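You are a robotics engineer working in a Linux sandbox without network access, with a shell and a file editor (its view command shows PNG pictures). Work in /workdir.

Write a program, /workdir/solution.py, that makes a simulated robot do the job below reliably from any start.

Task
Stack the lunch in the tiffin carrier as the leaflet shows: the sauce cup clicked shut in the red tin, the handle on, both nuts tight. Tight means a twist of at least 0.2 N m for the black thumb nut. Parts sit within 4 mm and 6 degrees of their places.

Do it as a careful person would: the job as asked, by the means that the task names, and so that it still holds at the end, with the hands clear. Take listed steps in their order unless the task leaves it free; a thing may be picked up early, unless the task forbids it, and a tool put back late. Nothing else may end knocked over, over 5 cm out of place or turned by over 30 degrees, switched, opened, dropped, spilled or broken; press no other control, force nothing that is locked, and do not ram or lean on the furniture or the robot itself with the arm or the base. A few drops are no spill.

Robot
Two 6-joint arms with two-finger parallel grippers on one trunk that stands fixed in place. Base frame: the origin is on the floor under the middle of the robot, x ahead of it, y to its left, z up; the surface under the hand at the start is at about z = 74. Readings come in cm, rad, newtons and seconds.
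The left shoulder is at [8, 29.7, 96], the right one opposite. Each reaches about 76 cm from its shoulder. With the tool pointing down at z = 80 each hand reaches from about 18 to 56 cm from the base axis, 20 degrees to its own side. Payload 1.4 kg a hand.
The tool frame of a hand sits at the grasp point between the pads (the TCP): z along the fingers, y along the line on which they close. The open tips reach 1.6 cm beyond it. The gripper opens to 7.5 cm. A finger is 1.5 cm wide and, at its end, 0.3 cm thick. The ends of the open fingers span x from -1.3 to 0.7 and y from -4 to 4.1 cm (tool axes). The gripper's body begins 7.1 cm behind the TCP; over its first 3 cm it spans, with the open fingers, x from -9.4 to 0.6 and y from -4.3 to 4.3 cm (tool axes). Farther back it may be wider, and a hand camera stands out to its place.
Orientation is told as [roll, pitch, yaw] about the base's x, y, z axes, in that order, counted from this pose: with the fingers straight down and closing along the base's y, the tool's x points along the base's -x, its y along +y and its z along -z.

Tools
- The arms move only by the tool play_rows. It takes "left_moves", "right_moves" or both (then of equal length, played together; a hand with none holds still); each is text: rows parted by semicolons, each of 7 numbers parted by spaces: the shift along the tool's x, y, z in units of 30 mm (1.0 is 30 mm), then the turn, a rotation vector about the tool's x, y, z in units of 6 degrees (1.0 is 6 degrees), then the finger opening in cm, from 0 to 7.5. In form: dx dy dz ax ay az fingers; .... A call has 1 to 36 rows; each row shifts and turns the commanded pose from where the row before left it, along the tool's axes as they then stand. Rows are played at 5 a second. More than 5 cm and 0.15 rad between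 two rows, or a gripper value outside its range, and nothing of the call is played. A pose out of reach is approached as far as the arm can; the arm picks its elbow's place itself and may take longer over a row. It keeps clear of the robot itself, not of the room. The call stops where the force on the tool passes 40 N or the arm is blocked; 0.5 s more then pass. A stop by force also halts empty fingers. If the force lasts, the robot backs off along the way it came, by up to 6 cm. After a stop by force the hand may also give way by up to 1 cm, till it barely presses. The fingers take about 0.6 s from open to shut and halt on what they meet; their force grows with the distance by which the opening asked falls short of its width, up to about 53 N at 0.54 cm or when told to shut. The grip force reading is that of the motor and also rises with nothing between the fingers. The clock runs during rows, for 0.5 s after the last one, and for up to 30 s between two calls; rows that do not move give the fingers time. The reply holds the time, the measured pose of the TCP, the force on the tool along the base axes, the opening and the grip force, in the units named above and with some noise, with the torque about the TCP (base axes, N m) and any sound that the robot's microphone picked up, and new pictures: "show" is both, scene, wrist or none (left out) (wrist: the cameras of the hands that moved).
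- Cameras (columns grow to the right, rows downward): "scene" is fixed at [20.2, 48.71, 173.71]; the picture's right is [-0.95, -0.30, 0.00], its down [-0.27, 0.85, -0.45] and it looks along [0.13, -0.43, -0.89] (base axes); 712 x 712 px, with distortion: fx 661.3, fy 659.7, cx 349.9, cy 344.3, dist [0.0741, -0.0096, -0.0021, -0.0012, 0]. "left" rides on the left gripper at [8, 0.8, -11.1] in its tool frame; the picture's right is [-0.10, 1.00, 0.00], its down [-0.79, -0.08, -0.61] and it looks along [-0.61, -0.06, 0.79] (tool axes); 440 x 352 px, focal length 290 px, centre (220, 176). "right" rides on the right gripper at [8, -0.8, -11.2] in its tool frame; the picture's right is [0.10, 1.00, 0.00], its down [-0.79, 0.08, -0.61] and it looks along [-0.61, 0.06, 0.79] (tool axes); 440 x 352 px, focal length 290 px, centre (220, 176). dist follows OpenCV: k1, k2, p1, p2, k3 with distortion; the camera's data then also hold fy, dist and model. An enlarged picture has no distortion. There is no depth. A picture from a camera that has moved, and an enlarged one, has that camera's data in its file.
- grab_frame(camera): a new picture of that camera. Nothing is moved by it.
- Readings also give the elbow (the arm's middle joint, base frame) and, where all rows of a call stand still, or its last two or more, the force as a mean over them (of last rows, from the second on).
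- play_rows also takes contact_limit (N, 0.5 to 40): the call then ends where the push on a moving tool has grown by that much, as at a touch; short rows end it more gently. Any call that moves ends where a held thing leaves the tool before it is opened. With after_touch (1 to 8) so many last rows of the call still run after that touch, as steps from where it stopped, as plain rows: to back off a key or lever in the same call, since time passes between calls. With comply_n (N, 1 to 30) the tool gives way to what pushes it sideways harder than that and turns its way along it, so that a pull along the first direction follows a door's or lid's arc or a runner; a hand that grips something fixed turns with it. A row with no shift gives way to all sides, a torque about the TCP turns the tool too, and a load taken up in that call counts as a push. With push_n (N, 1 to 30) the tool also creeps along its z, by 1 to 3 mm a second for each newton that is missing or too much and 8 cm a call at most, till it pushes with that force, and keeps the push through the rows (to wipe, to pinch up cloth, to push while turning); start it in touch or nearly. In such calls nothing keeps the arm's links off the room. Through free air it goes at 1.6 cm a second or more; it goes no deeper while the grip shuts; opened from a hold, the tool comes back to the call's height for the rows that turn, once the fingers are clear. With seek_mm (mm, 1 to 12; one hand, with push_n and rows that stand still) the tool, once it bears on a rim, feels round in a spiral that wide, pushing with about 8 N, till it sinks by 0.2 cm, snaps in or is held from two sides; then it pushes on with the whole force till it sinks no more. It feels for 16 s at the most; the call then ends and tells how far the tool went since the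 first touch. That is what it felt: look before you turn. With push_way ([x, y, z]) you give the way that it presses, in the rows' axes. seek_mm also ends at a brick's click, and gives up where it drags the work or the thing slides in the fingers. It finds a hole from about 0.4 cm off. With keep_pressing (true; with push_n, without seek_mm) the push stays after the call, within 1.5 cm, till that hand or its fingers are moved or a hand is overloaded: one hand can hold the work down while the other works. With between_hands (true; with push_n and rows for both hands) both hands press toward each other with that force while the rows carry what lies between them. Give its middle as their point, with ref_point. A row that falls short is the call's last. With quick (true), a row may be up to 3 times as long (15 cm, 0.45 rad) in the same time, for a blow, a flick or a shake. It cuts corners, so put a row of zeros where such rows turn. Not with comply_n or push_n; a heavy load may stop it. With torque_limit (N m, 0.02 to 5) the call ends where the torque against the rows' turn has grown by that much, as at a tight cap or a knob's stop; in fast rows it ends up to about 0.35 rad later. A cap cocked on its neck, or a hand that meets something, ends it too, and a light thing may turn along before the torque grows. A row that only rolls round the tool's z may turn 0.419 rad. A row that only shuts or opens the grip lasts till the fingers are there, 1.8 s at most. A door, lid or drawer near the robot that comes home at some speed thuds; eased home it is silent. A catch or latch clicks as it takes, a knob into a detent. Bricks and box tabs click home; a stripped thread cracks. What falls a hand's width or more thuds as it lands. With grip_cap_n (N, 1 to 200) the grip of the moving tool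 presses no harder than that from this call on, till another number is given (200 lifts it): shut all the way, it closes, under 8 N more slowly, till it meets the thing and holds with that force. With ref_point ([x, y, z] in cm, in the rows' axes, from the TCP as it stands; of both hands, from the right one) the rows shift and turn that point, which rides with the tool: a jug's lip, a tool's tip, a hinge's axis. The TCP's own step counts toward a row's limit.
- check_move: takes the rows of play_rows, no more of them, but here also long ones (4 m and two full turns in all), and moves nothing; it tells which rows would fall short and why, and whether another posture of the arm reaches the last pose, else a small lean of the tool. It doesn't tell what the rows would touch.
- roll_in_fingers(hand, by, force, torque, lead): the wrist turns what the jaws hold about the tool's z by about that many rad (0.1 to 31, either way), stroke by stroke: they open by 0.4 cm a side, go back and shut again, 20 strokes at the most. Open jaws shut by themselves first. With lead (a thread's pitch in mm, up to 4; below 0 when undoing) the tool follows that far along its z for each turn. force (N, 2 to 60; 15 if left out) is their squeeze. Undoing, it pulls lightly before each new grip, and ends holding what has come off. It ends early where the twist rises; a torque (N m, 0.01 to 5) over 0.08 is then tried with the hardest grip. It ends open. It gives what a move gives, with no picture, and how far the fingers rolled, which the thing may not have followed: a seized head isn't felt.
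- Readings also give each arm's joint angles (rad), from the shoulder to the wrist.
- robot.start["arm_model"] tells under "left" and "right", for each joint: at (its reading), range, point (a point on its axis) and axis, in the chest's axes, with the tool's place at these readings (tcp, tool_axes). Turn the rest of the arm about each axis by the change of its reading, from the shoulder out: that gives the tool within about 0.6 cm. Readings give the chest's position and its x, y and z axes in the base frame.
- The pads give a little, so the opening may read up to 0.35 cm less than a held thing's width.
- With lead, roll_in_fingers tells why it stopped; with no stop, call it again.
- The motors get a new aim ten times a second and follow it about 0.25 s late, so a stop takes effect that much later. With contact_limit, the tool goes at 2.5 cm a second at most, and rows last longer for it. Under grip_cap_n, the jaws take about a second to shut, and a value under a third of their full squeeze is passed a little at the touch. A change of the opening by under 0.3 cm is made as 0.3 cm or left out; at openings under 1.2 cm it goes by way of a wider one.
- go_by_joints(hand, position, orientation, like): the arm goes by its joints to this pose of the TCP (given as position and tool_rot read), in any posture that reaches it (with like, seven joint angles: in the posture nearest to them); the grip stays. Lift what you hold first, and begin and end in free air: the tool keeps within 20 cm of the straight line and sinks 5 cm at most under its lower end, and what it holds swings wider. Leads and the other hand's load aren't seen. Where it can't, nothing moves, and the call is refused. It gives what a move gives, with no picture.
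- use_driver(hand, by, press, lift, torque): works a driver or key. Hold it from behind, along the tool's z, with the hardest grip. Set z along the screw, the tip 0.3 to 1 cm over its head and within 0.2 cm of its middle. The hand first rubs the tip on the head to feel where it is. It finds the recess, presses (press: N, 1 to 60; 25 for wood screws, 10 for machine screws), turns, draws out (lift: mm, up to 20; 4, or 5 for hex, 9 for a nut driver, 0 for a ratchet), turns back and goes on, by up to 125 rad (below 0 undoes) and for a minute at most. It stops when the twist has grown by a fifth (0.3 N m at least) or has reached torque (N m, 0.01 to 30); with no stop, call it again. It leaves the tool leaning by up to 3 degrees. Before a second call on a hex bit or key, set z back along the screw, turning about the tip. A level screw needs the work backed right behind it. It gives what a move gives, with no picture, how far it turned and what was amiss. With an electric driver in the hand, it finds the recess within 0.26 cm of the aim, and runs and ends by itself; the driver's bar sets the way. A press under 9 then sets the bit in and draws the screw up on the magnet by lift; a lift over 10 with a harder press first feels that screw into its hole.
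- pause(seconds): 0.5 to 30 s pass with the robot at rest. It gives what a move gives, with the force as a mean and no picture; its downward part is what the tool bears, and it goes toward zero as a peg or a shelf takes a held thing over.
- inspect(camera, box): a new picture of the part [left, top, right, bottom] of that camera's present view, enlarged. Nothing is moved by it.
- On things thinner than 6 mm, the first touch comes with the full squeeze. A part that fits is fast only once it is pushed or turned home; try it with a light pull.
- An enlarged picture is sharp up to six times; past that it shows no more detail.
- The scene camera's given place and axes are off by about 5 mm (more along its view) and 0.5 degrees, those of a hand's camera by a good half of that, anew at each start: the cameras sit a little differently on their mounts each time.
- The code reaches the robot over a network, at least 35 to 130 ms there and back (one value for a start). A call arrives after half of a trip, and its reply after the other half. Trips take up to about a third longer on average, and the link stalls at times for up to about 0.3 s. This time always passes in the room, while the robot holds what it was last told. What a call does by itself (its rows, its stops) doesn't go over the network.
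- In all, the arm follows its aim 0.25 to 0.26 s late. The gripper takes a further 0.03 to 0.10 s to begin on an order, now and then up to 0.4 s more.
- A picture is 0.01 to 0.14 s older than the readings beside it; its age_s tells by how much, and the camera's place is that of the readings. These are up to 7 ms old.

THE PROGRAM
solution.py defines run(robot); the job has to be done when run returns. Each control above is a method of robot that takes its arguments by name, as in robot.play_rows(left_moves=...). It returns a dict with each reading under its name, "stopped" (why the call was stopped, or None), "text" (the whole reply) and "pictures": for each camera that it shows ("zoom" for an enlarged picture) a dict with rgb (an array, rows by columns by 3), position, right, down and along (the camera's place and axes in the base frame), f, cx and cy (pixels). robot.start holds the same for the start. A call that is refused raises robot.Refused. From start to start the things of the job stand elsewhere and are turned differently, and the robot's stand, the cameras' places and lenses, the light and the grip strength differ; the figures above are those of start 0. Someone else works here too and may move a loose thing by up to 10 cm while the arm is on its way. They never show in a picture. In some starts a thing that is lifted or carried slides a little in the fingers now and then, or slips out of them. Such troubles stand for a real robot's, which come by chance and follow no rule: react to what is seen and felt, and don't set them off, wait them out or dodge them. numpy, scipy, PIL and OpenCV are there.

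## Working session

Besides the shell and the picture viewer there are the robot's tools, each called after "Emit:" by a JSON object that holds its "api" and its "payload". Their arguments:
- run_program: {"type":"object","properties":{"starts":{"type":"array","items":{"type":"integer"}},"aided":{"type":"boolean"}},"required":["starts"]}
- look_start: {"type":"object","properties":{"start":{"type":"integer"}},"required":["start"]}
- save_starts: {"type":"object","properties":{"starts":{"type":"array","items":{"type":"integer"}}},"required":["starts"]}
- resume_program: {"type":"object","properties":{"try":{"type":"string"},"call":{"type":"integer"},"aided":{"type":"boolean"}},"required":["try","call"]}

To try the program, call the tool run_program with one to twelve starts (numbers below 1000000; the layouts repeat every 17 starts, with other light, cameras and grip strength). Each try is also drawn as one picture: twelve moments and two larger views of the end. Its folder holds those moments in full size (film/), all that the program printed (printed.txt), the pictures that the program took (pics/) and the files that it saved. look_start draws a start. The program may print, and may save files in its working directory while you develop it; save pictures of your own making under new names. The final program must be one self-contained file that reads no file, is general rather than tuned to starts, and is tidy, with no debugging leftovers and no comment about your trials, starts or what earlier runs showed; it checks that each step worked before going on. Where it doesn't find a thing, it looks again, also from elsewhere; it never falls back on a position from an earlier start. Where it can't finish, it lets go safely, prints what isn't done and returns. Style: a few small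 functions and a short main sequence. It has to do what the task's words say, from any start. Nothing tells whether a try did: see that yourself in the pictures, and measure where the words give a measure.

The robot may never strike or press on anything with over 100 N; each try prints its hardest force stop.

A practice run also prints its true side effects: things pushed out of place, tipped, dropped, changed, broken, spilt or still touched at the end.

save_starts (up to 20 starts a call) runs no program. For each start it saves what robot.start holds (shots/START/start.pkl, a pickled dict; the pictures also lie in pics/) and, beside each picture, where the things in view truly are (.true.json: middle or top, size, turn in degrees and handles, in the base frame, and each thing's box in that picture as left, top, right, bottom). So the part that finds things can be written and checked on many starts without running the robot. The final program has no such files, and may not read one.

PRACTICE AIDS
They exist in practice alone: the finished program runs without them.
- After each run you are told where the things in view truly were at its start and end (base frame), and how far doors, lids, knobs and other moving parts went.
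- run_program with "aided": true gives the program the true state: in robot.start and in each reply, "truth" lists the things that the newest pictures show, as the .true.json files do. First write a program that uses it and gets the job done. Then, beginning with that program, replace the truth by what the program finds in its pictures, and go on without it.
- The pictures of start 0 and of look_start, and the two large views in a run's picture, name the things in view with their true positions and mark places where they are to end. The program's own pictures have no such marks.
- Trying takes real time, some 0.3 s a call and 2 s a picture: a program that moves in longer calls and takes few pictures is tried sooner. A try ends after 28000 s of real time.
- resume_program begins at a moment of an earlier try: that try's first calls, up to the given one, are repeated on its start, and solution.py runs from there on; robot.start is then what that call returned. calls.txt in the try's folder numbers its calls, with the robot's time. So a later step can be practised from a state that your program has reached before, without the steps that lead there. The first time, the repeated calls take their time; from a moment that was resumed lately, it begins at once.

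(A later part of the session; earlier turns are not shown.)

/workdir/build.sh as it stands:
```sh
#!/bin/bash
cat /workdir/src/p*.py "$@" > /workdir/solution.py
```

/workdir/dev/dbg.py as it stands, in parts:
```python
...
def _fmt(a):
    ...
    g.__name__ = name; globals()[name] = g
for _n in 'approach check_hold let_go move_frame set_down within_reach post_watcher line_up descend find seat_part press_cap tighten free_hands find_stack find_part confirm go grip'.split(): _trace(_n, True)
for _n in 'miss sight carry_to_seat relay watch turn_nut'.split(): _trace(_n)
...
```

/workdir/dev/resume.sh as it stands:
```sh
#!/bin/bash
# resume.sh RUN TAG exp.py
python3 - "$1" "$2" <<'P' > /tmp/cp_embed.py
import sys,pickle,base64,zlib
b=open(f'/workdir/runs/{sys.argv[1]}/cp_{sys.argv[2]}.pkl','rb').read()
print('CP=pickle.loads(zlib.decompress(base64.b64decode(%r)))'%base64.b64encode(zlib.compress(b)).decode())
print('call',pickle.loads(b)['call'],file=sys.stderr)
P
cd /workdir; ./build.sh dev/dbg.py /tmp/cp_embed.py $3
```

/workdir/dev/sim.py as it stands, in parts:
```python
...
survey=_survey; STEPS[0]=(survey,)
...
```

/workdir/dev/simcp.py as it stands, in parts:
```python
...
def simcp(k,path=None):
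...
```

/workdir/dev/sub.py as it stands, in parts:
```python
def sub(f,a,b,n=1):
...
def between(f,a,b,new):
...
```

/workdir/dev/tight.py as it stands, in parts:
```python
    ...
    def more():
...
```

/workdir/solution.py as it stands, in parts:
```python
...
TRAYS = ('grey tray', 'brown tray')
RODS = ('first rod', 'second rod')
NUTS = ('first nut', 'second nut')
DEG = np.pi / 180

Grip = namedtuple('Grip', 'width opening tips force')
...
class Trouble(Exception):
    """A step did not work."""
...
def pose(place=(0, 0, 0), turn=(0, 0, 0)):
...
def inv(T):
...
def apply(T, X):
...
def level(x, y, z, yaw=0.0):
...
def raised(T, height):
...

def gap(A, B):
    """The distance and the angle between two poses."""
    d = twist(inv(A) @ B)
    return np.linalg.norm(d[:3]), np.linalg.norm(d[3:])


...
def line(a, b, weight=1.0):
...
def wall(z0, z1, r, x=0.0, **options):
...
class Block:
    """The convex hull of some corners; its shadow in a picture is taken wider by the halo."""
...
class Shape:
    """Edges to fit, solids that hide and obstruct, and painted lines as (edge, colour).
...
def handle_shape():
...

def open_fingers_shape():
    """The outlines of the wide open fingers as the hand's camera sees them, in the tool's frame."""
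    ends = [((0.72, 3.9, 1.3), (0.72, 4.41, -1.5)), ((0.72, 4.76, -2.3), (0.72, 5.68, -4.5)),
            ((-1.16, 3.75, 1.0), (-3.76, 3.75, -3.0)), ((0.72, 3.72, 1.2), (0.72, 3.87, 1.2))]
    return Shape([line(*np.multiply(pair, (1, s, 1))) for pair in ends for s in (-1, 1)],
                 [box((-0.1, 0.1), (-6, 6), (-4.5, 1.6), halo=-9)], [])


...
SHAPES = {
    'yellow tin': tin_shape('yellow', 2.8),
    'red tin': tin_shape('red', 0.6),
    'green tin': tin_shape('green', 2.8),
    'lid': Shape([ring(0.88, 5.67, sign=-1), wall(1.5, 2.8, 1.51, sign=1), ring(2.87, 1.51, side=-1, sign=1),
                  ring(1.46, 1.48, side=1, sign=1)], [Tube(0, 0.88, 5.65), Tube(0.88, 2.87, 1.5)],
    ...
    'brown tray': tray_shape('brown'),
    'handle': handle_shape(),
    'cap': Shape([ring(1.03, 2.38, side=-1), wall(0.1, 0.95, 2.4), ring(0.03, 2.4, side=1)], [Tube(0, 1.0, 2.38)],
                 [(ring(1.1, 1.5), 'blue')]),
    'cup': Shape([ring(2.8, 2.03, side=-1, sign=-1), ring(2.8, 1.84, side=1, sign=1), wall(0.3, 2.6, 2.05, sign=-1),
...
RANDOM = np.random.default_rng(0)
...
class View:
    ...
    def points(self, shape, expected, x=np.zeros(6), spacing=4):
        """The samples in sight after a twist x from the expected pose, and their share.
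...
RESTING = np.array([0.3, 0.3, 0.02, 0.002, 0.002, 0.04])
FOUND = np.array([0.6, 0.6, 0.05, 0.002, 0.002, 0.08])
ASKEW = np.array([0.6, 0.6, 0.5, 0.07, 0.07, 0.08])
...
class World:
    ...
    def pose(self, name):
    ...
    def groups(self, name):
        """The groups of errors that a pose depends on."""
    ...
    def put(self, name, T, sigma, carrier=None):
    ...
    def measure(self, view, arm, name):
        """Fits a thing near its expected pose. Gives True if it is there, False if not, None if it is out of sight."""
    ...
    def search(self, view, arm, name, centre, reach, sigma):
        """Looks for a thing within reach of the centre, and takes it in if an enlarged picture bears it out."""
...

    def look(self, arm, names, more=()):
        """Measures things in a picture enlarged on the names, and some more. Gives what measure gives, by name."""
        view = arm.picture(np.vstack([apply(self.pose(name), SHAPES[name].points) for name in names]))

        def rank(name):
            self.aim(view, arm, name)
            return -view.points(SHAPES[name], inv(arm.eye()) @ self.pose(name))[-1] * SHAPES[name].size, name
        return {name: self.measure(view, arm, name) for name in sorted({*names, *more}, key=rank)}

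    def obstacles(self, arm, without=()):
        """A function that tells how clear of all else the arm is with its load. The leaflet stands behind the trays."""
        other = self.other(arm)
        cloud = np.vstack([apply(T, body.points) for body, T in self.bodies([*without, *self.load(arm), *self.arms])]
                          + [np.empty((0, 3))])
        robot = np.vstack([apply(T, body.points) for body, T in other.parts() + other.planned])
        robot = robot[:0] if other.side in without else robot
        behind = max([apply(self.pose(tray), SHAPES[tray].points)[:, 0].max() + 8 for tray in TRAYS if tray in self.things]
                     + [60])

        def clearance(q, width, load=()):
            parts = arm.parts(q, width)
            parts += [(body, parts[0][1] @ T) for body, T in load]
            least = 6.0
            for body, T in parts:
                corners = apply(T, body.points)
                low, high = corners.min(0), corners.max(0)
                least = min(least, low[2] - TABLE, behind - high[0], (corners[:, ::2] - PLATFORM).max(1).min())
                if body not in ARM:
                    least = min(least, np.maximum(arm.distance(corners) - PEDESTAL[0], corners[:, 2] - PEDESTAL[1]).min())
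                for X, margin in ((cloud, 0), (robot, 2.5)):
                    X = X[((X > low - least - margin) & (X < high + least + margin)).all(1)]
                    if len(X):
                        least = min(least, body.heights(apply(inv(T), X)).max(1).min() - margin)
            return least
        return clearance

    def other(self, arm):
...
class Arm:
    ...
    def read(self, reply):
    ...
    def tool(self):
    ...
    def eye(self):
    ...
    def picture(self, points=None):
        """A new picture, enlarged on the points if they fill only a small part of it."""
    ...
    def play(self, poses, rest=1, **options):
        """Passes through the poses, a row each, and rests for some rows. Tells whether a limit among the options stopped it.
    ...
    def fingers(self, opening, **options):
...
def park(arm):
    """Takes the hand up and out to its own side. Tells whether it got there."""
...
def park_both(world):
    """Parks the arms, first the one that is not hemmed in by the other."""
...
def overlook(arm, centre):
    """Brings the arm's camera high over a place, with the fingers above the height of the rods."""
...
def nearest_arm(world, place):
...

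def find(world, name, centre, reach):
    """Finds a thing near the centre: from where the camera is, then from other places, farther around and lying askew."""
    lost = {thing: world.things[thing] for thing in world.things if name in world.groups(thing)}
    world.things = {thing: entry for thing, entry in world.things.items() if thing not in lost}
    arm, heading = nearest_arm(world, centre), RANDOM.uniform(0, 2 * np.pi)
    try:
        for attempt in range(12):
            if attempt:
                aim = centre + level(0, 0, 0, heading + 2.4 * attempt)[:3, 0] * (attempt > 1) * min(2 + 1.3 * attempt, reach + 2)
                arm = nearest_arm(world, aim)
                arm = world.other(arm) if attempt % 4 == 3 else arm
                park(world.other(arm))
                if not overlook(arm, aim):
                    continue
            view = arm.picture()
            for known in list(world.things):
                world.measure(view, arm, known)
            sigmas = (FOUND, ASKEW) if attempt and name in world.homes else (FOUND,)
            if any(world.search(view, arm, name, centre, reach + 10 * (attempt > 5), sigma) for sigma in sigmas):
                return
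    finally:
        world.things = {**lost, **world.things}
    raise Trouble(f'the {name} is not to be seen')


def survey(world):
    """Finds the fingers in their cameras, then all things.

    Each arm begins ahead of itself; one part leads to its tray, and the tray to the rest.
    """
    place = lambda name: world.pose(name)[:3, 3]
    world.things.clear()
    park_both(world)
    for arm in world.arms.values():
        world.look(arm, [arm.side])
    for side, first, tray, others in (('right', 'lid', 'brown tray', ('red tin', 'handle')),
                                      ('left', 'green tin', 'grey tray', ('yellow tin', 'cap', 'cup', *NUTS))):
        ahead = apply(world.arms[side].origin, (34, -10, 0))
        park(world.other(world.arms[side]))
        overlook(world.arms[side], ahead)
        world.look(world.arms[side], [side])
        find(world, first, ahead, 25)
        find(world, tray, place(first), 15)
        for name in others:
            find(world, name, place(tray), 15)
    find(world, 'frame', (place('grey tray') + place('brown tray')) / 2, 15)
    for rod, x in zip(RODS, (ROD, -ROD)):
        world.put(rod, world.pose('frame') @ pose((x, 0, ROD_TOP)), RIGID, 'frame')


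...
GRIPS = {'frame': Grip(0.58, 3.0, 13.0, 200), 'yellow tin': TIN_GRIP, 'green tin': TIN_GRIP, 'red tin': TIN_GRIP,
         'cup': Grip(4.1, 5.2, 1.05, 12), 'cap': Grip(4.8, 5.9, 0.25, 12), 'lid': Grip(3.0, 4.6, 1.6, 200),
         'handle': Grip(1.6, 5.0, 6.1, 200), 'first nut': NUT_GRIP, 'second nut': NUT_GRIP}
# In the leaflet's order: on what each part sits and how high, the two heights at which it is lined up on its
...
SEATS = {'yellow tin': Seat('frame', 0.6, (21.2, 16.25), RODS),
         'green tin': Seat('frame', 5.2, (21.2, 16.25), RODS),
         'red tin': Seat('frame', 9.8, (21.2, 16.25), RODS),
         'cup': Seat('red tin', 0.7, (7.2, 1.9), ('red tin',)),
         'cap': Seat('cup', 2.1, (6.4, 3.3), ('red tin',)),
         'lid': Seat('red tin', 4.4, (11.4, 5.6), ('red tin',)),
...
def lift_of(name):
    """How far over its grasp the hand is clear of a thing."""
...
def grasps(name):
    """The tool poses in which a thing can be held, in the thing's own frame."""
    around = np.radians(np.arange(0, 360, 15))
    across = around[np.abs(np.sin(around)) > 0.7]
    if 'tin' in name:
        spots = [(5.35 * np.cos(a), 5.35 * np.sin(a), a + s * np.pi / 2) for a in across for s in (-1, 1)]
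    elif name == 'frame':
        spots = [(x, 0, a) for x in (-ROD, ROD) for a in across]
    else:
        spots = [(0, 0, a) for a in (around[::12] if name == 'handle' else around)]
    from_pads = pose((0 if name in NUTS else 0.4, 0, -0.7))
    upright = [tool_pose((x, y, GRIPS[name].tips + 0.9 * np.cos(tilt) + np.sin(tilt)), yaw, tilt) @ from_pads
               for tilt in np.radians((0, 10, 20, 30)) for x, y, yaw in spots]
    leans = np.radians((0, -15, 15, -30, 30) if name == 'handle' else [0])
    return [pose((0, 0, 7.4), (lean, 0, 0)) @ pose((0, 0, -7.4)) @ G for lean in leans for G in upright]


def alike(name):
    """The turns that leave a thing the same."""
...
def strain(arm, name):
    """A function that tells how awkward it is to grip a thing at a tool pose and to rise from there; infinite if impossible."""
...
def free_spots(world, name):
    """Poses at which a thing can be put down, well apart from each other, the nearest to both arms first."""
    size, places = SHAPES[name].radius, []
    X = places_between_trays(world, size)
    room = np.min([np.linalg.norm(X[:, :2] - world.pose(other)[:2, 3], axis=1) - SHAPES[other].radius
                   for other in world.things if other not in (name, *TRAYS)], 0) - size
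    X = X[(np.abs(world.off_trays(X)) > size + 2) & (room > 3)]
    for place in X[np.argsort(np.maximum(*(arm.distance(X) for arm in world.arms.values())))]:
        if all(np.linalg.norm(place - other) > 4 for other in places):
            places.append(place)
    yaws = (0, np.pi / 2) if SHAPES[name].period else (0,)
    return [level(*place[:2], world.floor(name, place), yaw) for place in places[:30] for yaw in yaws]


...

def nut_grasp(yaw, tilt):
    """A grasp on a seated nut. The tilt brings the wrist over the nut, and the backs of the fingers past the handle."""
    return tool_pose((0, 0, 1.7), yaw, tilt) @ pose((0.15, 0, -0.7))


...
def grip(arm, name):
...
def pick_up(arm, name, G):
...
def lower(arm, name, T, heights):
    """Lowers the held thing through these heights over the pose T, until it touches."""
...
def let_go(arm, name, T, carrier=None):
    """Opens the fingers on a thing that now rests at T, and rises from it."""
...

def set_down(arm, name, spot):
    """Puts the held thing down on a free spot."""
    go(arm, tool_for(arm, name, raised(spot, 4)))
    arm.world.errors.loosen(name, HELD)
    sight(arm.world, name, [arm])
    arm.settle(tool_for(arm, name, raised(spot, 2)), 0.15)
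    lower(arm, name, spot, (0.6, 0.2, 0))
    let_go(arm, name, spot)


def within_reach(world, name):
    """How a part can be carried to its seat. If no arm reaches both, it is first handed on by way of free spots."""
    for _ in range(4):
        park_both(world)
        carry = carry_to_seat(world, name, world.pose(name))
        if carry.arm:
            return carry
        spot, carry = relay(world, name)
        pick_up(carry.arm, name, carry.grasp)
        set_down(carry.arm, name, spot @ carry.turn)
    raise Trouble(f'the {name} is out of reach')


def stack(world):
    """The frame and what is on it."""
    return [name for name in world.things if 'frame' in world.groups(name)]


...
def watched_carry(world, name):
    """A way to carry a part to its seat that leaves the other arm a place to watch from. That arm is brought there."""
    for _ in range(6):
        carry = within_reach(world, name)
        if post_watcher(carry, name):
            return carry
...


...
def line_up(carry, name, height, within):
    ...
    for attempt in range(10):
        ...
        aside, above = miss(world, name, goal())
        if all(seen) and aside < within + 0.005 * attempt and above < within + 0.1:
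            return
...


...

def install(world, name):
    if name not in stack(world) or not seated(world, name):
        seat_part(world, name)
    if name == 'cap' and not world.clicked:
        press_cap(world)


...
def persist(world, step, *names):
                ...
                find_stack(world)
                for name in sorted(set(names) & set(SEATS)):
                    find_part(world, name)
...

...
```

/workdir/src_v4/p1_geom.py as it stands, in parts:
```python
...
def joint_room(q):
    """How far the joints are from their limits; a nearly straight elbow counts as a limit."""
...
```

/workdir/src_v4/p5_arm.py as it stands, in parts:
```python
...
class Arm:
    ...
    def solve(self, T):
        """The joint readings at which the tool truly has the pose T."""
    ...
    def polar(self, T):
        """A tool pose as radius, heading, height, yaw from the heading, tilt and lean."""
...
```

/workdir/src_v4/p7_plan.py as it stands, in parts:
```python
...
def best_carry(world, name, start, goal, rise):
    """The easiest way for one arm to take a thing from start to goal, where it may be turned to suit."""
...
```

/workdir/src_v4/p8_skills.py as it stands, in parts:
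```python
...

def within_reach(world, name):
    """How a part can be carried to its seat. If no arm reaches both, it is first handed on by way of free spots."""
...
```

```bash
cd /workdir && cat dev/sub.py && cat > /tmp/e1.py <<'E'
exec(open('/workdir/dev/sub.py').read())
sub('p1', "NUTS = ('first nut', 'second nut')\n", "NUTS = ('first nut', 'second nut')\nFALLEN = 'fallen handle'\n")
sub('p1', '''def gap(A, B):''', '''def swing(angle, height=7.4):
    """A turn about a level axis along x; by default that of the handle's grip."""
    return pose((0, 0, height), (angle, 0, 0)) @ pose((0, 0, -height))


def gap(A, B):''')
sub('p2', '''def open_fingers_shape():''', '''ON_SIDE = raised(swing(np.pi / 2), 0.95 - 7.4)


def fallen_handle_shape():
    """The handle on its side, with its grip over the origin."""
    def laid(edge):
        def sample(eye, step):
            X, along, out, sign, weight = edge(apply(inv(ON_SIDE), eye), step)
            return apply(ON_SIDE, X), along @ ON_SIDE[:3, :3].T, out @ ON_SIDE[:3, :3].T, sign, weight
        return sample
    upright = handle_shape()
    edges = upright.edges + [wall(3.8, 6.8, 0.3, x) for x in (-2.7, 2.7)]
    solids = [Block(apply(ON_SIDE, solid.points), -0.08, 1.5) for solid in upright.solids]
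    return Shape(list(map(laid, edges)), solids, [(line([-1.7, 0, 1.75], [1.7, 0, 1.75]), 'brown')], 2 * np.pi)


def open_fingers_shape():''')
sub('p2', "    'handle': handle_shape(),\n", "    'handle': handle_shape(),\n    FALLEN: fallen_handle_shape(),\n")
between('p4', "    def look(self", "    def obstacles(self", '''    def look(self, arm, names, more=()):
        """Measures things in a picture enlarged on the names, and some more. Gives what measure gives, by name.

        A wrong first fit spoils the others, so where several things are missed another one is taken first.
        """
        view = arm.picture(np.vstack([apply(self.pose(name), SHAPES[name].points) for name in names]))

        def rank(name):
            self.aim(view, arm, name)
            return -view.points(SHAPES[name], inv(arm.eye()) @ self.pose(name))[-1] * SHAPES[name].size, name

        order, before, rounds = sorted({*names, *more}, key=rank), (self.errors.mean, self.errors.cov), []
        for first in range(min(len(order), 3)):
            self.errors.mean, self.errors.cov = map(np.copy, before)
            verdicts = {name: self.measure(view, arm, name) for name in order[first:] + order[:first]}
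            rounds.append((list(verdicts.values()).count(False), verdicts, self.errors.mean, self.errors.cov))
            if rounds[-1][0] < 2:
                break
        _, verdicts, self.errors.mean, self.errors.cov = min(rounds, key=lambda outcome: outcome[0])
        return verdicts

''')
between('p6', "def find(world", "def survey(world", '''def find(world, name, centre, reach):
    """Finds a thing near the centre: from where the camera is, then from other places and farther around.

    What has been in a hand is also sought lying askew, and the handle on its side.
    """
    lost = {thing: world.things[thing] for thing in world.things if name in world.groups(thing)}
    world.things = {thing: entry for thing, entry in world.things.items() if thing not in lost}
    arm, heading = nearest_arm(world, centre), RANDOM.uniform(0, 2 * np.pi)
    forms = ('handle', FALLEN) if 'handle' in name else (name,)
    try:
        for attempt in range(12):
            if attempt:
                aim = centre + level(0, 0, 0, heading + 2.4 * attempt)[:3, 0] * (attempt > 1) * min(2 + 1.3 * attempt, reach + 2)
                arm = nearest_arm(world, aim)
                arm = world.other(arm) if attempt % 4 == 3 else arm
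                park(world.other(arm))
                if not overlook(arm, aim):
                    continue
            view = arm.picture()
            for known in list(world.things):
                world.measure(view, arm, known)
            guesses = itertools.product(forms, (FOUND, ASKEW)) if attempt and forms[0] in world.homes else [(name, FOUND)]
            if any(world.search(view, arm, form, centre, reach + 10 * (attempt > 5), sigma) for form, sigma in guesses):
                lost.pop(name, None)
                return
    finally:
        world.things = {**lost, **world.things}
    raise Trouble(f'the {name} is not to be seen')


''')
sub('p7', "'handle': Grip(1.6, 5.0, 6.1, 200), 'first nut'", "'handle': Grip(1.6, 5.0, 6.1, 200), FALLEN: Grip(1.6, 2.8, 0.35, 200),\n         'first nut'")
sub('p7', "around[::12] if name == 'handle' else around", "around[::12] if 'handle' in name else around")
sub('p7', '''    leans = np.radians((0, -15, 15, -30, 30) if name == 'handle' else [0])
    return [pose((0, 0, 7.4), (lean, 0, 0)) @ pose((0, 0, -7.4)) @ G for lean in leans for G in upright]''',
'''    leans = np.radians({'handle': (0, -15, 15, -30, 30), FALLEN: (-10, 10)}.get(name, [0]))
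    return [swing(lean, SHAPES[name].height - 0.8) @ G for lean in leans for G in upright]''')
sub('p7', "if other not in (name, *TRAYS)], 0) - size", "if other not in (name, FALLEN, *TRAYS)], 0) - size")
sub('p7', '''def nut_grasp(yaw, tilt):''', '''def plan_standing(world):
    """The arm and the grasp with which the fallen handle can be set upright, and the spot for that."""
    options, spots = [], [spot @ turn for spot in free_spots(world, 'handle')[:24:2] for turn in alike('lid')]
    for arm in world.arms.values():
        costs = strain(arm, FALLEN)
        for G in grasps(FALLEN):
            taking = costs(world.pose(FALLEN) @ G, lift_of(FALLEN))
            for spot in spots if taking < np.inf else ():
                way = [spot @ swing(angle) @ inv(ON_SIDE) @ G for angle in np.radians((0, 30, 60, 90))]
                if all(costs(T, 4) < np.inf for T in way):
                    options.append((taking + costs(way[0], 4), arm, G, spot))
    if not options:
        raise Trouble('the fallen handle is out of reach')
    return min(options, key=lambda option: option[0])[1:]


def nut_grasp(yaw, tilt):''')
sub('p8', '''def set_down(arm, name, spot):
    """Puts the held thing down on a free spot."""''', '''def bring_down(arm, name, spot):
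    """Brings the held thing down on a free spot."""''')
sub('p8', '''    lower(arm, name, spot, (0.6, 0.2, 0))
    let_go(arm, name, spot)
''', '''    lower(arm, name, spot, (0.6, 0.2, 0))


def set_down(arm, name, spot):
    bring_down(arm, name, spot)
    let_go(arm, name, spot)


def stand_up(world):
    """Sets the fallen handle upright with the hand on its side, which then swings up round the grip and off it."""
    park_both(world)
    arm, G, spot = plan_standing(world)
    pick_up(arm, FALLEN, G)
    bring_down(arm, FALLEN, spot @ inv(ON_SIDE))
    arm.fingers(GRIPS[FALLEN].opening)
    del world.things[FALLEN]
    world.put('handle', spot, RESTING)
    arm.play([spot @ swing(angle) @ inv(spot) @ arm.tool() for angle in np.radians(np.arange(3, 81, 3))])
    let_go(arm, 'handle', spot)
    find(world, 'handle', spot[:3, 3], 6)
''')
sub('p8', "    for _ in range(6):\n        carry = within_reach", "    for _ in range(12):\n        carry = within_reach")
sub('p8', "above < within + 0.1:", "above < within + 0.1 + 0.03 * attempt:")
sub('p9', '''def install(world, name):
''', '''def install(world, name):
    if FALLEN in world.things:
        stand_up(world)
    if name not in world.things:
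        raise Trouble(f'the {name} has fallen over')
''')
sub('p9', "for name in sorted(set(names) & set(SEATS)):", "for name in sorted({*names, FALLEN} & set(world.things) - {'frame'}):")
E
python3 /tmp/e1.py && sed -i "s/find_stack find_part confirm go grip'/find_stack find_part confirm go grip stand_up bring_down'/" dev/dbg.py && ./build.sh && python3 -c "
exec(open('solution.py').read())
s=SHAPES[FALLEN]; print(s.radius,s.height,s.middle,s.size,len(s.points),[len(b.planes) for b in s.solids])"; ls runs/028_start96/cp_*; cat dev/sim.py | head -60
```

```text
def sub(f,a,b,n=1):
    f='/workdir/src/'+[x for x in __import__('os').listdir('/workdir/src') if x.startswith(f)][0]
    s=open(f).read(); assert a in s,(f,a); open(f,'w').write(s.replace(a,b,n))
def between(f,a,b,new):
    f='/workdir/src/'+[x for x in __import__('os').listdir('/workdir/src') if x.startswith(f)][0]
    s=open(f).read(); i=s.index(a); j=s.index(b,i+1) if b else len(s); open(f,'w').write(s[:i]+new+s[j:])
10.894280566364122 1.9453329548342733 [2.38178765e-03 3.30000000e+00 9.50000000e-01] 9.484210631176762 900 [6, 10, 14, 12, 14, 12]
runs/028_start96/cp_step0.pkl
runs/028_start96/cp_step1.pkl
runs/028_start96/cp_step2.pkl
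runs/028_start96/cp_step3.pkl
runs/028_start96/cp_step4.pkl
runs/028_start96/cp_step5.pkl
runs/028_start96/cp_step6.pkl
runs/028_start96/cp_step7.pkl
runs/028_start96/cp_step8.pkl
runs/028_start96/cp_trouble236.pkl
runs/028_start96/cp_trouble591.pkl
runs/028_start96/cp_trouble627.pkl
runs/028_start96/cp_trouble655.pkl
runs/028_start96/cp_trouble679.pkl
runs/028_start96/cp_trouble709.pkl
runs/028_start96/cp_trouble740.pkl
"""offline kinematic simulator: ideal motion, ideal fits"""
exec(open('/workdir/dev/ev.py').read())
FRICTION=FRICTION*0
class SimRobot:
    class Refused(Exception): pass
    def __init__(s,k):
        s.start=pickle.load(open(f'shots/{k}/start.pkl','rb')); s.T={}; s.w={}; s.mount={}; s.clock=0
        for d in ('left','right'):
            s.T[d]=pose(s.start[d+'_position'],Rotation.from_euler('xyz',s.start[d+'_tool_rot']).as_rotvec())@DOWN; s.w[d]=7.5; p=s.start['pictures'][d]
            s.mount[d]=inv(s.T[d])@pose(p['position'],Rotation.from_matrix(np.c_[p['right'],p['down'],p['along']]).as_rotvec())
    def reply(s):
        r=dict(stopped=None,text='')
        for d in s.T: r.update({d+'_position':s.T[d][:3,3],d+'_tool_rot':Rotation.from_matrix((s.T[d]@DOWN)[:3,:3]).as_euler('xyz'),d+'_grip_width':s.w[d],d+'_wrist_force':[0,0,0],d+'_torque':[0,0,0]})
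        return r
    def play_rows(s,**a):
        for d in s.T:
            for row in a.get(d+'_moves','').split(';') if d+'_moves' in a else ():
                v=np.array(row.split(),float); st=np.linalg.norm(v[:3])*3,np.linalg.norm(v[3:6])*6*DEG
                if st[0]>5 or st[1]>(.419 if np.abs(v[:5]).max()<1e-3 else .15): print('ROW TOO LONG',st)
                s.T[d]=s.T[d]@pose(v[:3]*3,v[3:6]*6*DEG); s.clock+=.2
                if v[6]==0 and s.w[d]>0:
                    w=s.world; tip=apply(w.arms[d].tool(),(0,0,.7)); near=lambda n:np.linalg.norm(apply(w.pose(n),SHAPES[n].points)-tip,axis=1).min()
                    if not w.load(w.arms[d]):
                        n=min([n for n in w.things if n in GRIPS],key=lambda n:near(n)-GRIPS[n].width/2); s.w[d]=GRIPS[n].width if near(n)<GRIPS[n].width/2+.8 else 0
                else: s.w[d]=v[6] if v[6] else s.w[d]
        s.clock+=.7; r=s.reply()
        if 'push_n' in a: r['text']='snap'
        if 'torque_limit' in a:
            w=s.world; d=[d for d in s.T if d+'_moves' in a][0]; n=min(NUTS,key=lambda n:gap(w.pose(n),w.arms[d].tool())[0])
            if w.pose(n)[2,3]<seat_pose(w,n,-1.25)[2,3]: r['stopped']='torque'
            else: w.put(n,raised(w.pose(n),-.2),SEATED,'frame')
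        return r
    def roll_in_fingers(s,**a): return s.reply()
    def pause(s,**a): return s.reply()
    def pic(s,d,box=(0,0,440,352)):
        C=s.T[d]@s.mount[d]; k=min(440/(box[2]-box[0]),9)
        return dict(rgb=BLANK,position=C[:3,3],right=C[:3,0],down=C[:3,1],along=C[:3,2],f=290*k,cx=(220-box[0])*k,cy=(176-box[1])*k)
    def grab_frame(s,camera): return dict(pictures={camera:s.pic(camera)} if camera!='scene' else {},text='')
    def inspect(s,camera,box): return dict(pictures=dict(zoom=s.pic(camera,box)),text='')
BLANK=np.ones((352,440,3),np.uint8)
def _init(self,p): self.rgb,self.f,self.centre,self.size,self.bodies=p['rgb'],p['f'],np.array([p['cx'],p['cy']])-.5,np.array([440,352]),[]
View.__init__=_init
def _ideal(self,shape,T,S):
    X,u,normal,sign,weight,share=self.points(shape,T)
    if len(X)<12: return np.zeros(6),S,0.,0.
    blur=np.hypot(.5,.025*self.f/np.linalg.norm(T[:3,3])); J=np.einsum('ni,nik->nk',normal,self.motion(T,X)); w=.7*weight*min(1,40/len(X))/blur**2
    return np.zeros(6),np.linalg.inv(np.linalg.inv(S)+J.T@(J*w[:,None])),1.,share
View.fit=_ideal
exec(open('/workdir/dev/dbg.py').read())
def _survey(w):
    for a in w.arms.values(): park(a)
    for n,T in LAY[w.layout].items(): w.put(n,T,FOUND)
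    for rod, x in zip(RODS, (ROD, -ROD)): w.put(rod, w.pose('frame') @ pose((x, 0, ROD_TOP)), RIGID, 'frame')
    for side,tray in (('right','brown tray'),('left','grey tray'),('right','frame')):
        a=w.arms[side]; park(w.other(a)); overlook(a,w.pose(tray)[:3,3]); w.look(a,list(w.things))
survey=_survey; STEPS[0]=(survey,)
def mk(k):
    r=SimRobot(k); w=World(Spy(r)); r.world=w; w.layout=k; _logf.clear(); FITS.clear(); _state.update(n=0,call=0); return w
if __name__=='__main__':
  for k in map(int,sys.argv[1:]):
```

```bash
cd /workdir && cat > /tmp/exp.py <<'E'
FIRST=8
_inst=install; _once=[1]
def install(w,n):
    if _once and _once.pop(): raise Trouble('resumed')
    _inst(w,n)
STEPS=[(install,*s[1:]) if s[0] is _inst else s for s in STEPS][:9]
E
dev/resume.sh 028_start96 trouble591 /tmp/exp.py; sed -n 590,594p runs/028_start96/calls.txt | cut -c1-120
```

```text
590 1091.2 s inspect
591 1095.2 s play_rows
592 1097.3 s play_rows
593 1099.3 s play_rows
594 1101.2 s play_rowscall 591
```

Emit:
{"api": "resume_program", "payload": {"try": "028_start96", "call": 591}}

```text
start 96: the program ran to its end; ended at 1362 s after 107 calls; force stops 0; side effects: none; picture: runs/029_start96/film.png
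truly, at the start (base frame, cm): tiffin frame middle [45.3, -14.9, 83.6], turned -60.0 degrees; yellow rice tin middle [43.0, 10.1, 76.9], turned -90.0 degrees; green adobo tin middle [57.0, 10.0, 76.9], turned -90.0 degrees; red sauce tin middle [39.1, -52.9, 76.9], turned 157.0 degrees; sauce cup middle [41.1, 23.6, 75.8], turned 90.0 degrees; tiffin lid middle [54.7, -54.5, 75.9], turned 77.0 degrees; carrying handle middle [51.4, -38.3, 78.5], turned -13.0 degrees; sauce cup lid middle [49.1, 23.6, 74.9], turned 90.0 degrees; black thumb nut middle [57.3, 26.8, 75.2], turned 174.0 degrees; black thumb nut middle [60.0, 22.5, 75.2], turned 122.0 degrees; brown tray middle [49.1, -48.0, 75.0], turned -104.0 degrees
truly, at the end (base frame, cm): tiffin frame middle [37.5, -11.8, 83.6], turned -57.0 degrees; yellow rice tin middle [37.5, -11.9, 77.1], turned -57.0 degrees; green adobo tin middle [37.7, -11.8, 81.7], turned -57.0 degrees; red sauce tin middle [37.5, -11.7, 86.3], turned -57.0 degrees; tiffin lid middle [37.4, -11.8, 89.7], turned 138.0 degrees; carrying handle middle [54.1, -30.8, 75.5], turned -41.0 degrees; black thumb nut middle [57.3, 26.8, 75.2], turned 174.0 degrees; black thumb nut middle [60.0, 22.5, 75.2], turned 122.0 degrees; brown tray middle [49.1, -48.0, 75.0], turned -104.0 degrees
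Trouble: resumed
Trouble: the fallen handle is out of reach
Trouble: the fallen handle is out of reach
Trouble: the fallen handle is out of reach
Trouble: the fallen handle is out of reach
Trouble: the fallen handle is out of reach
UNDONE [('install', 'handle')]
cpu 97 calls 698
```

```bash
cd /workdir && grep -n 'fallen\|TROUBLE' runs/029_start96/log.txt | cut -c1-150 | head -12; cat > /tmp/t.py <<'E'
exec(open('/workdir/dev/simcp.py').read())
import glob
w=simcp(96,sorted(glob.glob('runs/029_start96/cp_trouble*'))[0])
T=w.pose(FALLEN); print(T.round(2))
print({n:_fmt(w.pose(n)) for n in TRAYS})
print([_fmt(s) for s in free_spots(w,'handle')[::2]])
for arm in w.arms.values():
    cl=w.obstacles(arm,[w.other(arm).side,FALLEN])
    for G in grasps(FALLEN):
        q=arm.solve(T@G); print(arm.side,arm.polar(T@G),'%.2f %.2f'%(joint_room(q),cl(q,2.8)),q) if arm.side=='right' else 0
E
python3 /tmp/t.py; n=$(grep 'see .* fallen' runs/029_start96/log.txt | sed 's/.*#\([0-9]*\) .*/\1/' | head -3); python3 dev/show.py 029_start96 1 3 $n
```

```text
38: 630     see r#23 fallen handle True hits 0.83 share 1.00 x [-0.1   0.24  0.26] [ 0.8  1.7 -0.9]
40: 631 TROUBLE in stand_up: the fallen handle is out of reach
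52: 634 > find_part fallen handle
53: 634 > find fallen handle [ 56.13 -29.47  74.01] 12
65: 643     see r#32 fallen handle True hits 0.84 share 0.91 x [-0.26  0.12  0.1 ] [ 0.5  2.1 -1.1]
67: 644 TROUBLE in stand_up: the fallen handle is out of reach
79: 647 > find_part fallen handle
80: 647 > find fallen handle [ 55.82 -29.52  74.03] 12
94: 660     see r#44 fallen handle True hits 0.82 share 0.75 x [-0.06  0.04 -0.03] [ 0.1  0.3 -0.2]
96: 661 TROUBLE in stand_up: the fallen handle is out of reach
108: 664 > find_part fallen handle
109: 664 > find fallen handle [ 55.97 -29.53  73.98] 12
[[ -0.74  -0.68   0.03  56.12]
 [  0.67  -0.72   0.19 -29.46]
 [ -0.1    0.16   0.98  74.  ]
 [  0.     0.     0.     1.  ]]
{'grey tray': '[49.78 12.65 73.98]/88', 'brown tray': '[ 48.44 -48.9   74.01]/76'}
['[46.   9.  74.4]/0', '[47.  13.  74.4]/0', '[50.  10.  74.4]/0', '[46.  17.  74.4]/0', '[54.   9.  74.4]/0', '[ 57. -13.  74.]/0', '[ 56. -18.  74.]/0', '[ 55. -22.  74.]/0', '[ 46.  -44.   74.4]/0', '[ 50.  -45.   74.4]/0', '[ 45.  -48.   74.4]/0', '[ 49.  -49.   74.4]/0', '[ 53.  -48.   74.4]/0']
right [ 50.38   0.01 -20.03   2.39  -0.1   -0.02] -0.18 0.27 [ 0.12  0.93  1.4   0.72  0.09 -2.24]
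right [ 49.8    0.02 -20.11  -0.76   0.1    0.02] 0.45 0.19 [0.01 1.16 0.89 0.98 0.09 0.79]
right [ 50.45   0.01 -19.94   2.4    0.07  -0.02] -0.23 0.39 [ 0.08  1.02  1.17  0.97 -0.03 -2.29]
right [ 49.71   0.02 -20.04  -0.76   0.28   0.02] 0.76 0.19 [0.05 1.   1.2  0.7  0.21 0.81]
right [ 50.52   0.01 -19.9    2.4    0.24  -0.02] -0.29 0.35 [ 0.03  1.19  0.83  1.27 -0.15 -2.35]
right [ 49.63   0.02 -20.03  -0.77   0.45   0.02] 0.99 0.20 [0.1  0.9  1.43 0.46 0.34 0.83]
right [ 50.59   0.01 -19.91   2.41   0.42  -0.02] -0.36 0.22 [-0.01  1.49  0.25  1.7  -0.25 -2.42]
right [ 49.58   0.03 -20.06  -0.77   0.63   0.02] 1.05 0.21 [0.14 0.83 1.62 0.22 0.48 0.82]
right [ 50.57   0.01 -20.07   2.39  -0.1    0.33] -0.05 -0.21 [ 0.2   1.27  0.75  1.31  0.31 -2.11]
right [ 49.99   0.03 -20.16  -0.76   0.1   -0.33] -0.19 -0.50 [0.09 1.51 0.25 1.54 0.33 0.91]
right [ 50.66   0.01 -19.99   2.33   0.06   0.33] -0.19 -0.16 [ 0.16  1.51  0.25  1.67  0.17 -2.13]
right [ 49.92   0.03 -20.09  -0.71   0.27  -0.34] -0.19 -0.34 [0.13 1.5  0.25 1.45 0.46 0.91]
right [ 50.74   0.01 -19.95   2.28   0.23   0.34] -0.24 -0.36 [ 0.11  1.51  0.25  1.77  0.05 -2.17]
right [ 49.85   0.03 -20.08  -0.64   0.43  -0.37] 0.37 -0.28 [0.17 1.22 0.81 1.05 0.59 0.9 ]
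right [ 50.8    0.01 -19.96   2.22   0.39   0.36] -0.34 -0.48 [ 0.07  1.52  0.25  1.87 -0.07 -2.21]
right [ 49.79   0.03 -20.11  -0.57   0.59  -0.4 ] 0.68 -0.27 [0.22 1.09 1.12 0.76 0.72 0.87]
```

View /tmp/f.png

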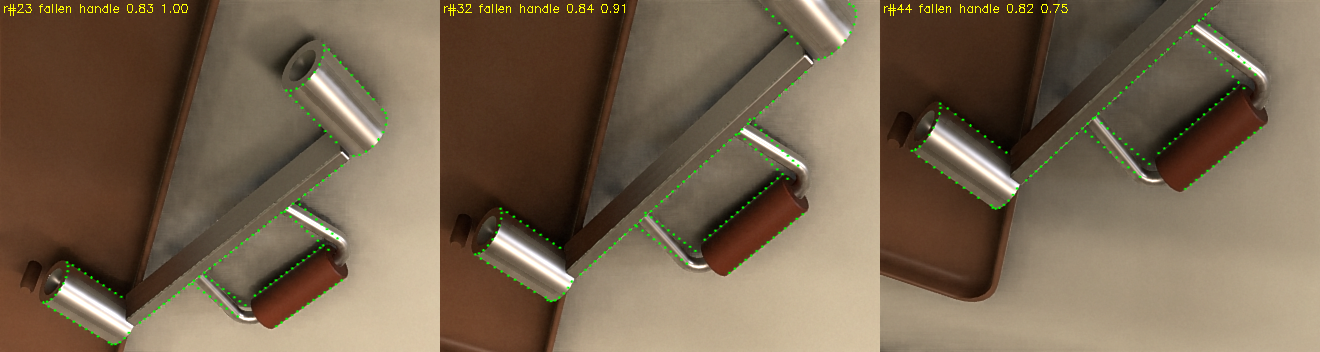

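```bash
cd /workdir && cat > /tmp/e2.py <<'E'
exec(open('/workdir/dev/sub.py').read())
sub('p2', "[wall(3.8, 6.8, 0.3, x) for x in (-2.7, 2.7)]", "[wall(3.8, 6.6, 0.25, x) for x in (-2.8, 2.8)]")
sub('p7', "FALLEN: Grip(1.6, 2.8, 0.35, 200)", "FALLEN: Grip(1.6, 2.6, 0.35, 200)")
sub('p7', "FALLEN: (-10, 10)", "FALLEN: (0, -9, 9)")
between('p7', "def plan_standing", "def nut_grasp", '''def plan_standing(world):
    """A free spot on which a hand can swing the fallen handle upright from lying flat there.

    Gives the carry that lays it there, the flat and the upright pose, and the grasp for the swing.
    """
    options = []
    for arm in world.arms.values():
        costs = strain(arm, FALLEN)
        for spot, turn, G in itertools.product(free_spots(world, 'handle')[::2], alike('lid'), grasps(FALLEN)[::2]):
            flat, upright = spot @ turn @ pose((0, -3, 0)), spot @ turn
            way = [upright @ swing(angle) @ inv(ON_SIDE) @ G for angle in np.radians((0, 30, 60))] + [flat @ G]
            if all(costs(T, 4) < np.inf for T in way):
                options.append((sum(costs(T, 4) for T in way), arm, flat, upright, G))
    for _, arm, flat, upright, G in sorted(options, key=lambda option: option[0]):
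        carry = best_carry(world, FALLEN, world.pose(FALLEN), flat, lift_of(FALLEN))
        if carry.arm is arm:
            return carry, flat, upright, G
    raise Trouble('the fallen handle is out of reach')


''')
sub('p7', "grasps(FALLEN)[::2]", "grasps(FALLEN)")
between('p8', "def stand_up", "def within_reach", '''def stand_up(world):
    """Lays the fallen handle flat and sets it upright. The hand, then on its side, swings up round the grip and off it."""
    park_both(world)
    carry, flat, upright, G = plan_standing(world)
    arm = carry.arm
    pick_up(arm, FALLEN, carry.grasp)
    set_down(arm, FALLEN, flat)
    pick_up(arm, FALLEN, G)
    bring_down(arm, FALLEN, upright @ inv(ON_SIDE))
    arm.fingers(GRIPS[FALLEN].opening)
    del world.things[FALLEN]
    world.put('handle', upright, RESTING)
    arm.play([upright @ swing(angle) @ inv(upright) @ arm.tool() for angle in np.radians(np.arange(3, 81, 3))])
    let_go(arm, 'handle', upright)
    find(world, 'handle', upright[:3, 3], 6)


''')
E
python3 /tmp/e2.py; ./build.sh; cat > /tmp/t.py <<'E'
exec(open('/workdir/dev/simcp.py').read())
import glob
w=simcp(96,sorted(glob.glob('runs/029_start96/cp_trouble*'))[0])
t=time.time(); c,f,u,G=plan_standing(w); print(time.time()-t,_fmt(c),_fmt(f),_fmt(u)); a=c.arm
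for T in (w.pose(FALLEN)@c.grasp,f@c.grasp,f@G,u@inv(ON_SIDE)@G): print(a.polar(T),a.solve(T))
E
python3 /tmp/t.py; head -12 dev/ev.py; sed -n 60,80p dev/sim.py
```

```text
36.08876419067383 Carry(3.4 right tilt 13) [ 47.6 -46.5  74.4]/120 [ 45.  -48.   74.4]/120
[ 49.72   0.02 -20.04  -0.76   0.28  -0.  ] [0.05 1.02 1.18 0.73 0.22 0.82]
[ 44.25  -0.37 -19.58  -0.7    0.17   0.16] [-0.42  0.79  1.61  0.49  0.01  0.69]
[ 44.42  -0.37 -19.58  -0.65   0.17  -0.16] [-0.32  0.96  1.27  0.86  0.26  0.75]
[ 41.91  -0.45 -14.06  -0.77   0.03   1.42] [-0.84  0.9   2.22 -1.15 -1.14  1.21]
exec(open('/workdir/dev/lib.py').read())
LAY=pickle.load(open('dev/layouts.pkl','rb'))
LAY[11]['grey tray']=level(50.1,14,74,-np.pi/2)
ALL=[*FINGERS,*HAND,CAMERA,*ARM,*SHAPES.values()]
def load(d): return pickle.load(open(d+'/fits.pkl','rb'))
def fview(f):
    v=View(f['pic']); v.bodies=[(ALL[i],T.astype(float)) for i,T in f['bodies']]; return v
def fdraw(f,scale=1,r=None):
    v=fview(f); r=r or f['r']; x=r[0]
    im=cv2.resize(np.clip(v.rgb[...,::-1]*(100/v.rgb.mean()),0,255).astype(np.uint8),None,fx=scale,fy=scale,interpolation=cv2.INTER_CUBIC)
    for T,c in ((f['T'],(0,0,255)),(f['T']@pose(x[:3],x[3:]),(0,255,0))):
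        for u in v.points(SHAPES[f['name']],T,spacing=7)[1]: cv2.circle(im,tuple((((u+.5)*scale-.5)*16).astype(int)),12,c,-1,cv2.LINE_AA,4)
  for k in map(int,sys.argv[1:]):
    w=mk(k); t=time.time(); msg='ok'
    try:
        for st in STEPS:
            for a in w.arms.values(): a.tried=[]
            st[0](w,*st[1:])
        free_hands(w)
    except Trouble as e: msg=str(e); os.chdir('/tmp'); checkpoint(w,f'sim{k}'); os.chdir('/workdir')
    open(f'/tmp/sim{k}.txt','w').write('\n'.join(_logf)); out=[]
    for l in _logf:
        if '> within_reach' in l: out.append(l.split()[3][:3]+':')
        if 'doubt' in l: out.append('%d'%(100*float(l.split()[-1])))
        if '> post_w' in l: out.append('w')
        if ' turning ' in l: out.append(l.split()[2][0]+l.split()[3])
        if 'no route' in l: out.append('x')
        if 'relay' in l: out.append('R')
    print(k,msg,' '.join(out).replace(': ',':'),'calls',_state['call'],'t',round(time.time()-t),flush=True)
```

```bash
cd /workdir && dev/resume.sh 028_start96 trouble591 /tmp/exp.py
```

```text
call 591
```

Emit:
{"api": "resume_program", "payload": {"try": "028_start96", "call": 591}}

```text
start 96: the program ran to its end; ended at 1499 s after 179 calls; force stops 0; side effects: none; picture: runs/030_start96/film.png
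truly, at the start (base frame, cm): tiffin frame middle [45.3, -14.9, 83.6], turned -60.0 degrees; yellow rice tin middle [43.0, 10.1, 76.9], turned -90.0 degrees; green adobo tin middle [57.0, 10.0, 76.9], turned -90.0 degrees; red sauce tin middle [39.1, -52.9, 76.9], turned 157.0 degrees; sauce cup middle [41.1, 23.6, 75.8], turned 90.0 degrees; tiffin lid middle [54.7, -54.5, 75.9], turned 77.0 degrees; carrying handle middle [51.4, -38.3, 78.5], turned -13.0 degrees; sauce cup lid middle [49.1, 23.6, 74.9], turned 90.0 degrees; black thumb nut middle [57.3, 26.8, 75.2], turned 174.0 degrees; black thumb nut middle [60.0, 22.5, 75.2], turned 122.0 degrees; brown tray middle [49.1, -48.0, 75.0], turned -104.0 degrees
truly, at the end (base frame, cm): tiffin frame middle [37.5, -11.8, 83.6], turned -57.0 degrees; yellow rice tin middle [37.5, -11.9, 77.1], turned -57.0 degrees; green adobo tin middle [37.6, -11.8, 81.7], turned -57.0 degrees; red sauce tin middle [37.5, -11.7, 86.3], turned -57.0 degrees; tiffin lid middle [37.4, -11.8, 89.7], turned 138.0 degrees; carrying handle middle [37.4, -11.8, 92.5], turned -57.0 degrees; black thumb nut middle [57.3, 26.8, 75.2], turned 174.0 degrees; black thumb nut middle [60.0, 22.5, 75.2], turned 122.0 degrees; brown tray middle [49.1, -48.0, 75.0], turned -104.0 degrees
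Trouble: resumed
ALL DONE []
cpu 130 calls 770
```

```bash
cd /workdir && awk '/> stand_up/{p=1} /> seat_part/{p=0} p' runs/030_start96/log.txt | grep -v 'see .* \(tin\|rod\|tray\|lid\|frame\) ' | cut -c1-135
```

```text
 661 > stand_up 
 662 > approach right fallen handle [0.52 0.14 2.02]/-2 2.600
 663 > go right [ 55.78 -29.06  80.11]/138
 665    move r by [ 0.05 -0.31 -0.38] err [-0.05 -0.01 -0.06] [ 0.1 -0.4  0.1] F [-8.0, 0.2, 0.8] w 2.57
 666     see r#50 fallen handle True hits 0.88 share 0.48 x [-0.01  0.15 -0.11] [-0.3 -0.3 -0.4]
 667    move r by [-0.04 -0.14 -1.72] err [ 0.04 -0.06  0.16] [-0.1  0.1 -0.1] F [-0.9, 0.5, 2.3] w 2.57
 668     see r#51 fallen handle True hits 0.81 share 0.42 x [-0.01 -0.01 -0.02] [-0.1  0.   0.1]
 669    move r by [-0.04  0.05 -0.18] err [-0.09 -0.04 -0.12] [0.1 0.1 0. ] F [-0.7, -0.6, 1.3] w 2.57
 670    move r by [0.09 0.04 0.12] err [ 0.11 -0.03  0.02] [ 0.  -0.1  0.1] F [-6.9, -0.7, 1.1] w 2.57
 671    move r by [-0.11  0.03 -2.31] err [ 0.04  0.03 -0.09] [-0.  -0.  -0.1] F [-0.6, -0.2, 1.8] w 2.57
 671 > grip right fallen handle
 673    move r by [0. 0. 3.] err [-0.2  -0.06 -0.35] [ 0.5  0.5 -0.1] F [-0.5, 0.3, -4.1] w 1.51
 673 > check_hold right fallen handle
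 674     see r#52 fallen handle True hits 0.85 share 0.37 x [ 0.29 -0.09  0.01] [0.6 0.6 0.5]
 674   sight fallen handle (right) -> (True,False)
 674 > set_down right fallen handle [ 47.6 -46.5  74.4]/120
 674 > bring_down right fallen handle [ 47.6 -46.5  74.4]/120
 674 > go right [ 47.3  -46.34  80.3 ]/118
 676     see r#53 fallen handle True hits 0.65 share 0.35 x [0.15 0.16 0.19] [ 5.3  1.  -0. ]
 676   sight fallen handle (right) -> (True,False)
 677    move r by [-0.13 -0.19 -2.34] err [-0.18 -0.    0.07] [ 0.2 -0.1  0. ] F [-0.6, -0.6, 0.7] w 1.51
 678    move r by [ 0.18  0.   -1.47] err [-0.12  0.03  0.09] [-0.3  0.1 -0.3] F [-0.2, 0.5, 4.3] w 1.51
 679    move r by [ 0.12 -0.03 -0.49] err [0.17 0.05 0.09] [-0.   0.3 -0.2] F [-6.2, 2.4, 5.1] w 1.5
 680    move r by [-0.17 -0.05 -0.29] err [0.1  0.01 0.17] [-0.3 -0.1  0.1] F [0.6, -1.8, 9.8] w 1.5
 680 > let_go right fallen handle [ 47.6 -46.5  74.4]/120
 682    move r by [0. 0. 4.] err [-0.25 -0.09 -0.57] [ 1.2 -0.3 -0. ] F [-0.1, -0.5, -2.8] w 2.6
 683 > approach right fallen handle [ 0.52 -0.14  2.02]/2 2.600
 684 > go right [ 47.46 -45.98  80.41]/122
 686     see r#54 fallen handle True hits 0.70 share 0.39 x [-0.36 -0.41  0.03] [ 0.1  0.1 -1. ]
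 687    move r by [ 0.67 -0.18 -1.59] err [ 0.14 -0.08 -0.  ] [ 0.2 -0.  -0.1] F [-7.4, 2.4, 0.4] w 2.57
 688     see r#55 fallen handle True hits 0.87 share 0.42 x [-0.06  0.04  0.01] [0.3 0.  0.3]
 689    move r by [-0.14  0.01  0.01] err [-0.07  0.   -0.16] [0.3 0.2 0.3] F [7.0, -2.3, -2.3] w 2.57
 690    move r by [ 0.07 -0.    0.16] err [-0.06 -0.05  0.03] [-0.   0.  -0.1] F [5.1, -1.9, -2.0] w 2.57
 691    move r by [ 0.06  0.05 -2.33] err [ 0.04 -0.05  0.22] [-0.2 -0.2 -0. ] F [-3.0, 0.5, 2.2] w 2.57
 692    move r by [-0.04  0.05 -0.22] err [-0.01  0.1  -0.06] [-0.1 -0.1 -0. ] F [-2.6, 0.3, 1.5] w 2.57
 693    move r by [ 0.01 -0.1   0.06] err [-0.07 -0.01  0.  ] [ 0.1  0.2 -0. ] F [-6.7, 2.1, 1.7] w 2.57
 693 > grip right fallen handle
 695    move r by [0. 0. 3.] err [-0.02 -0.03 -0.5 ] [ 0.  0. -0.] F [1.6, -0.3, -4.0] w 1.5
 695 > check_hold right fallen handle
 696     see r#56 fallen handle True hits 0.81 share 0.40 x [ 0.05  0.1  -0.  ] [ 2.2 -1.1 -0.3]
 696   sight fallen handle (right) -> (True,False)
 696 > bring_down right fallen handle [ 45.82 -47.52  81.8 ]/120
 696 > go right [ 43.79 -48.14  85.92]/109
 698     see r#57 fallen handle True hits 0.90 share 0.37 x [ 0.04 -0.07 -0.27] [1.6 0.7 0.2]
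 698   sight fallen handle (right) -> (True,False)
 699    move r by [-0.11 -0.23 -2.28] err [-0.02  0.07  0.14] [-0.   0.3  0.1] F [-1.7, 1.5, 2.1] w 1.5
 700    move r by [ 0.02 -0.07 -1.54] err [0.04 0.11 0.14] [-0.2  0.1 -0.1] F [-1.7, 0.0, 2.0] w 1.5
 701    move r by [-0.04 -0.11 -0.54] err [ 0.12 -0.04 -0.02] [-0.2 -0.  -0.1] F [-1.8, 1.6, 2.0] w 1.5
 702    move r by [-0.12  0.04 -0.18] err [ 0.08 -0.03  0.13] [-0.1 -0.  -0.1] F [1.8, -0.3, -2.7] w 1.5
 704 > let_go right handle [ 45.  -48.   74.4]/120
 706    move r by [0. 0. 4.] err [-0.1   0.11 -0.29] [ 0.3  0.2 -0.1] F [-0.4, -0.1, -3.2] w 5.0
 707 > find handle [ 45.  -48.   74.4] 6
 709     see r#59 handle True hits 0.91 share 0.63 x [ 0.    0.01 -0.03] [ 0.1 -0.  -0. ]
```

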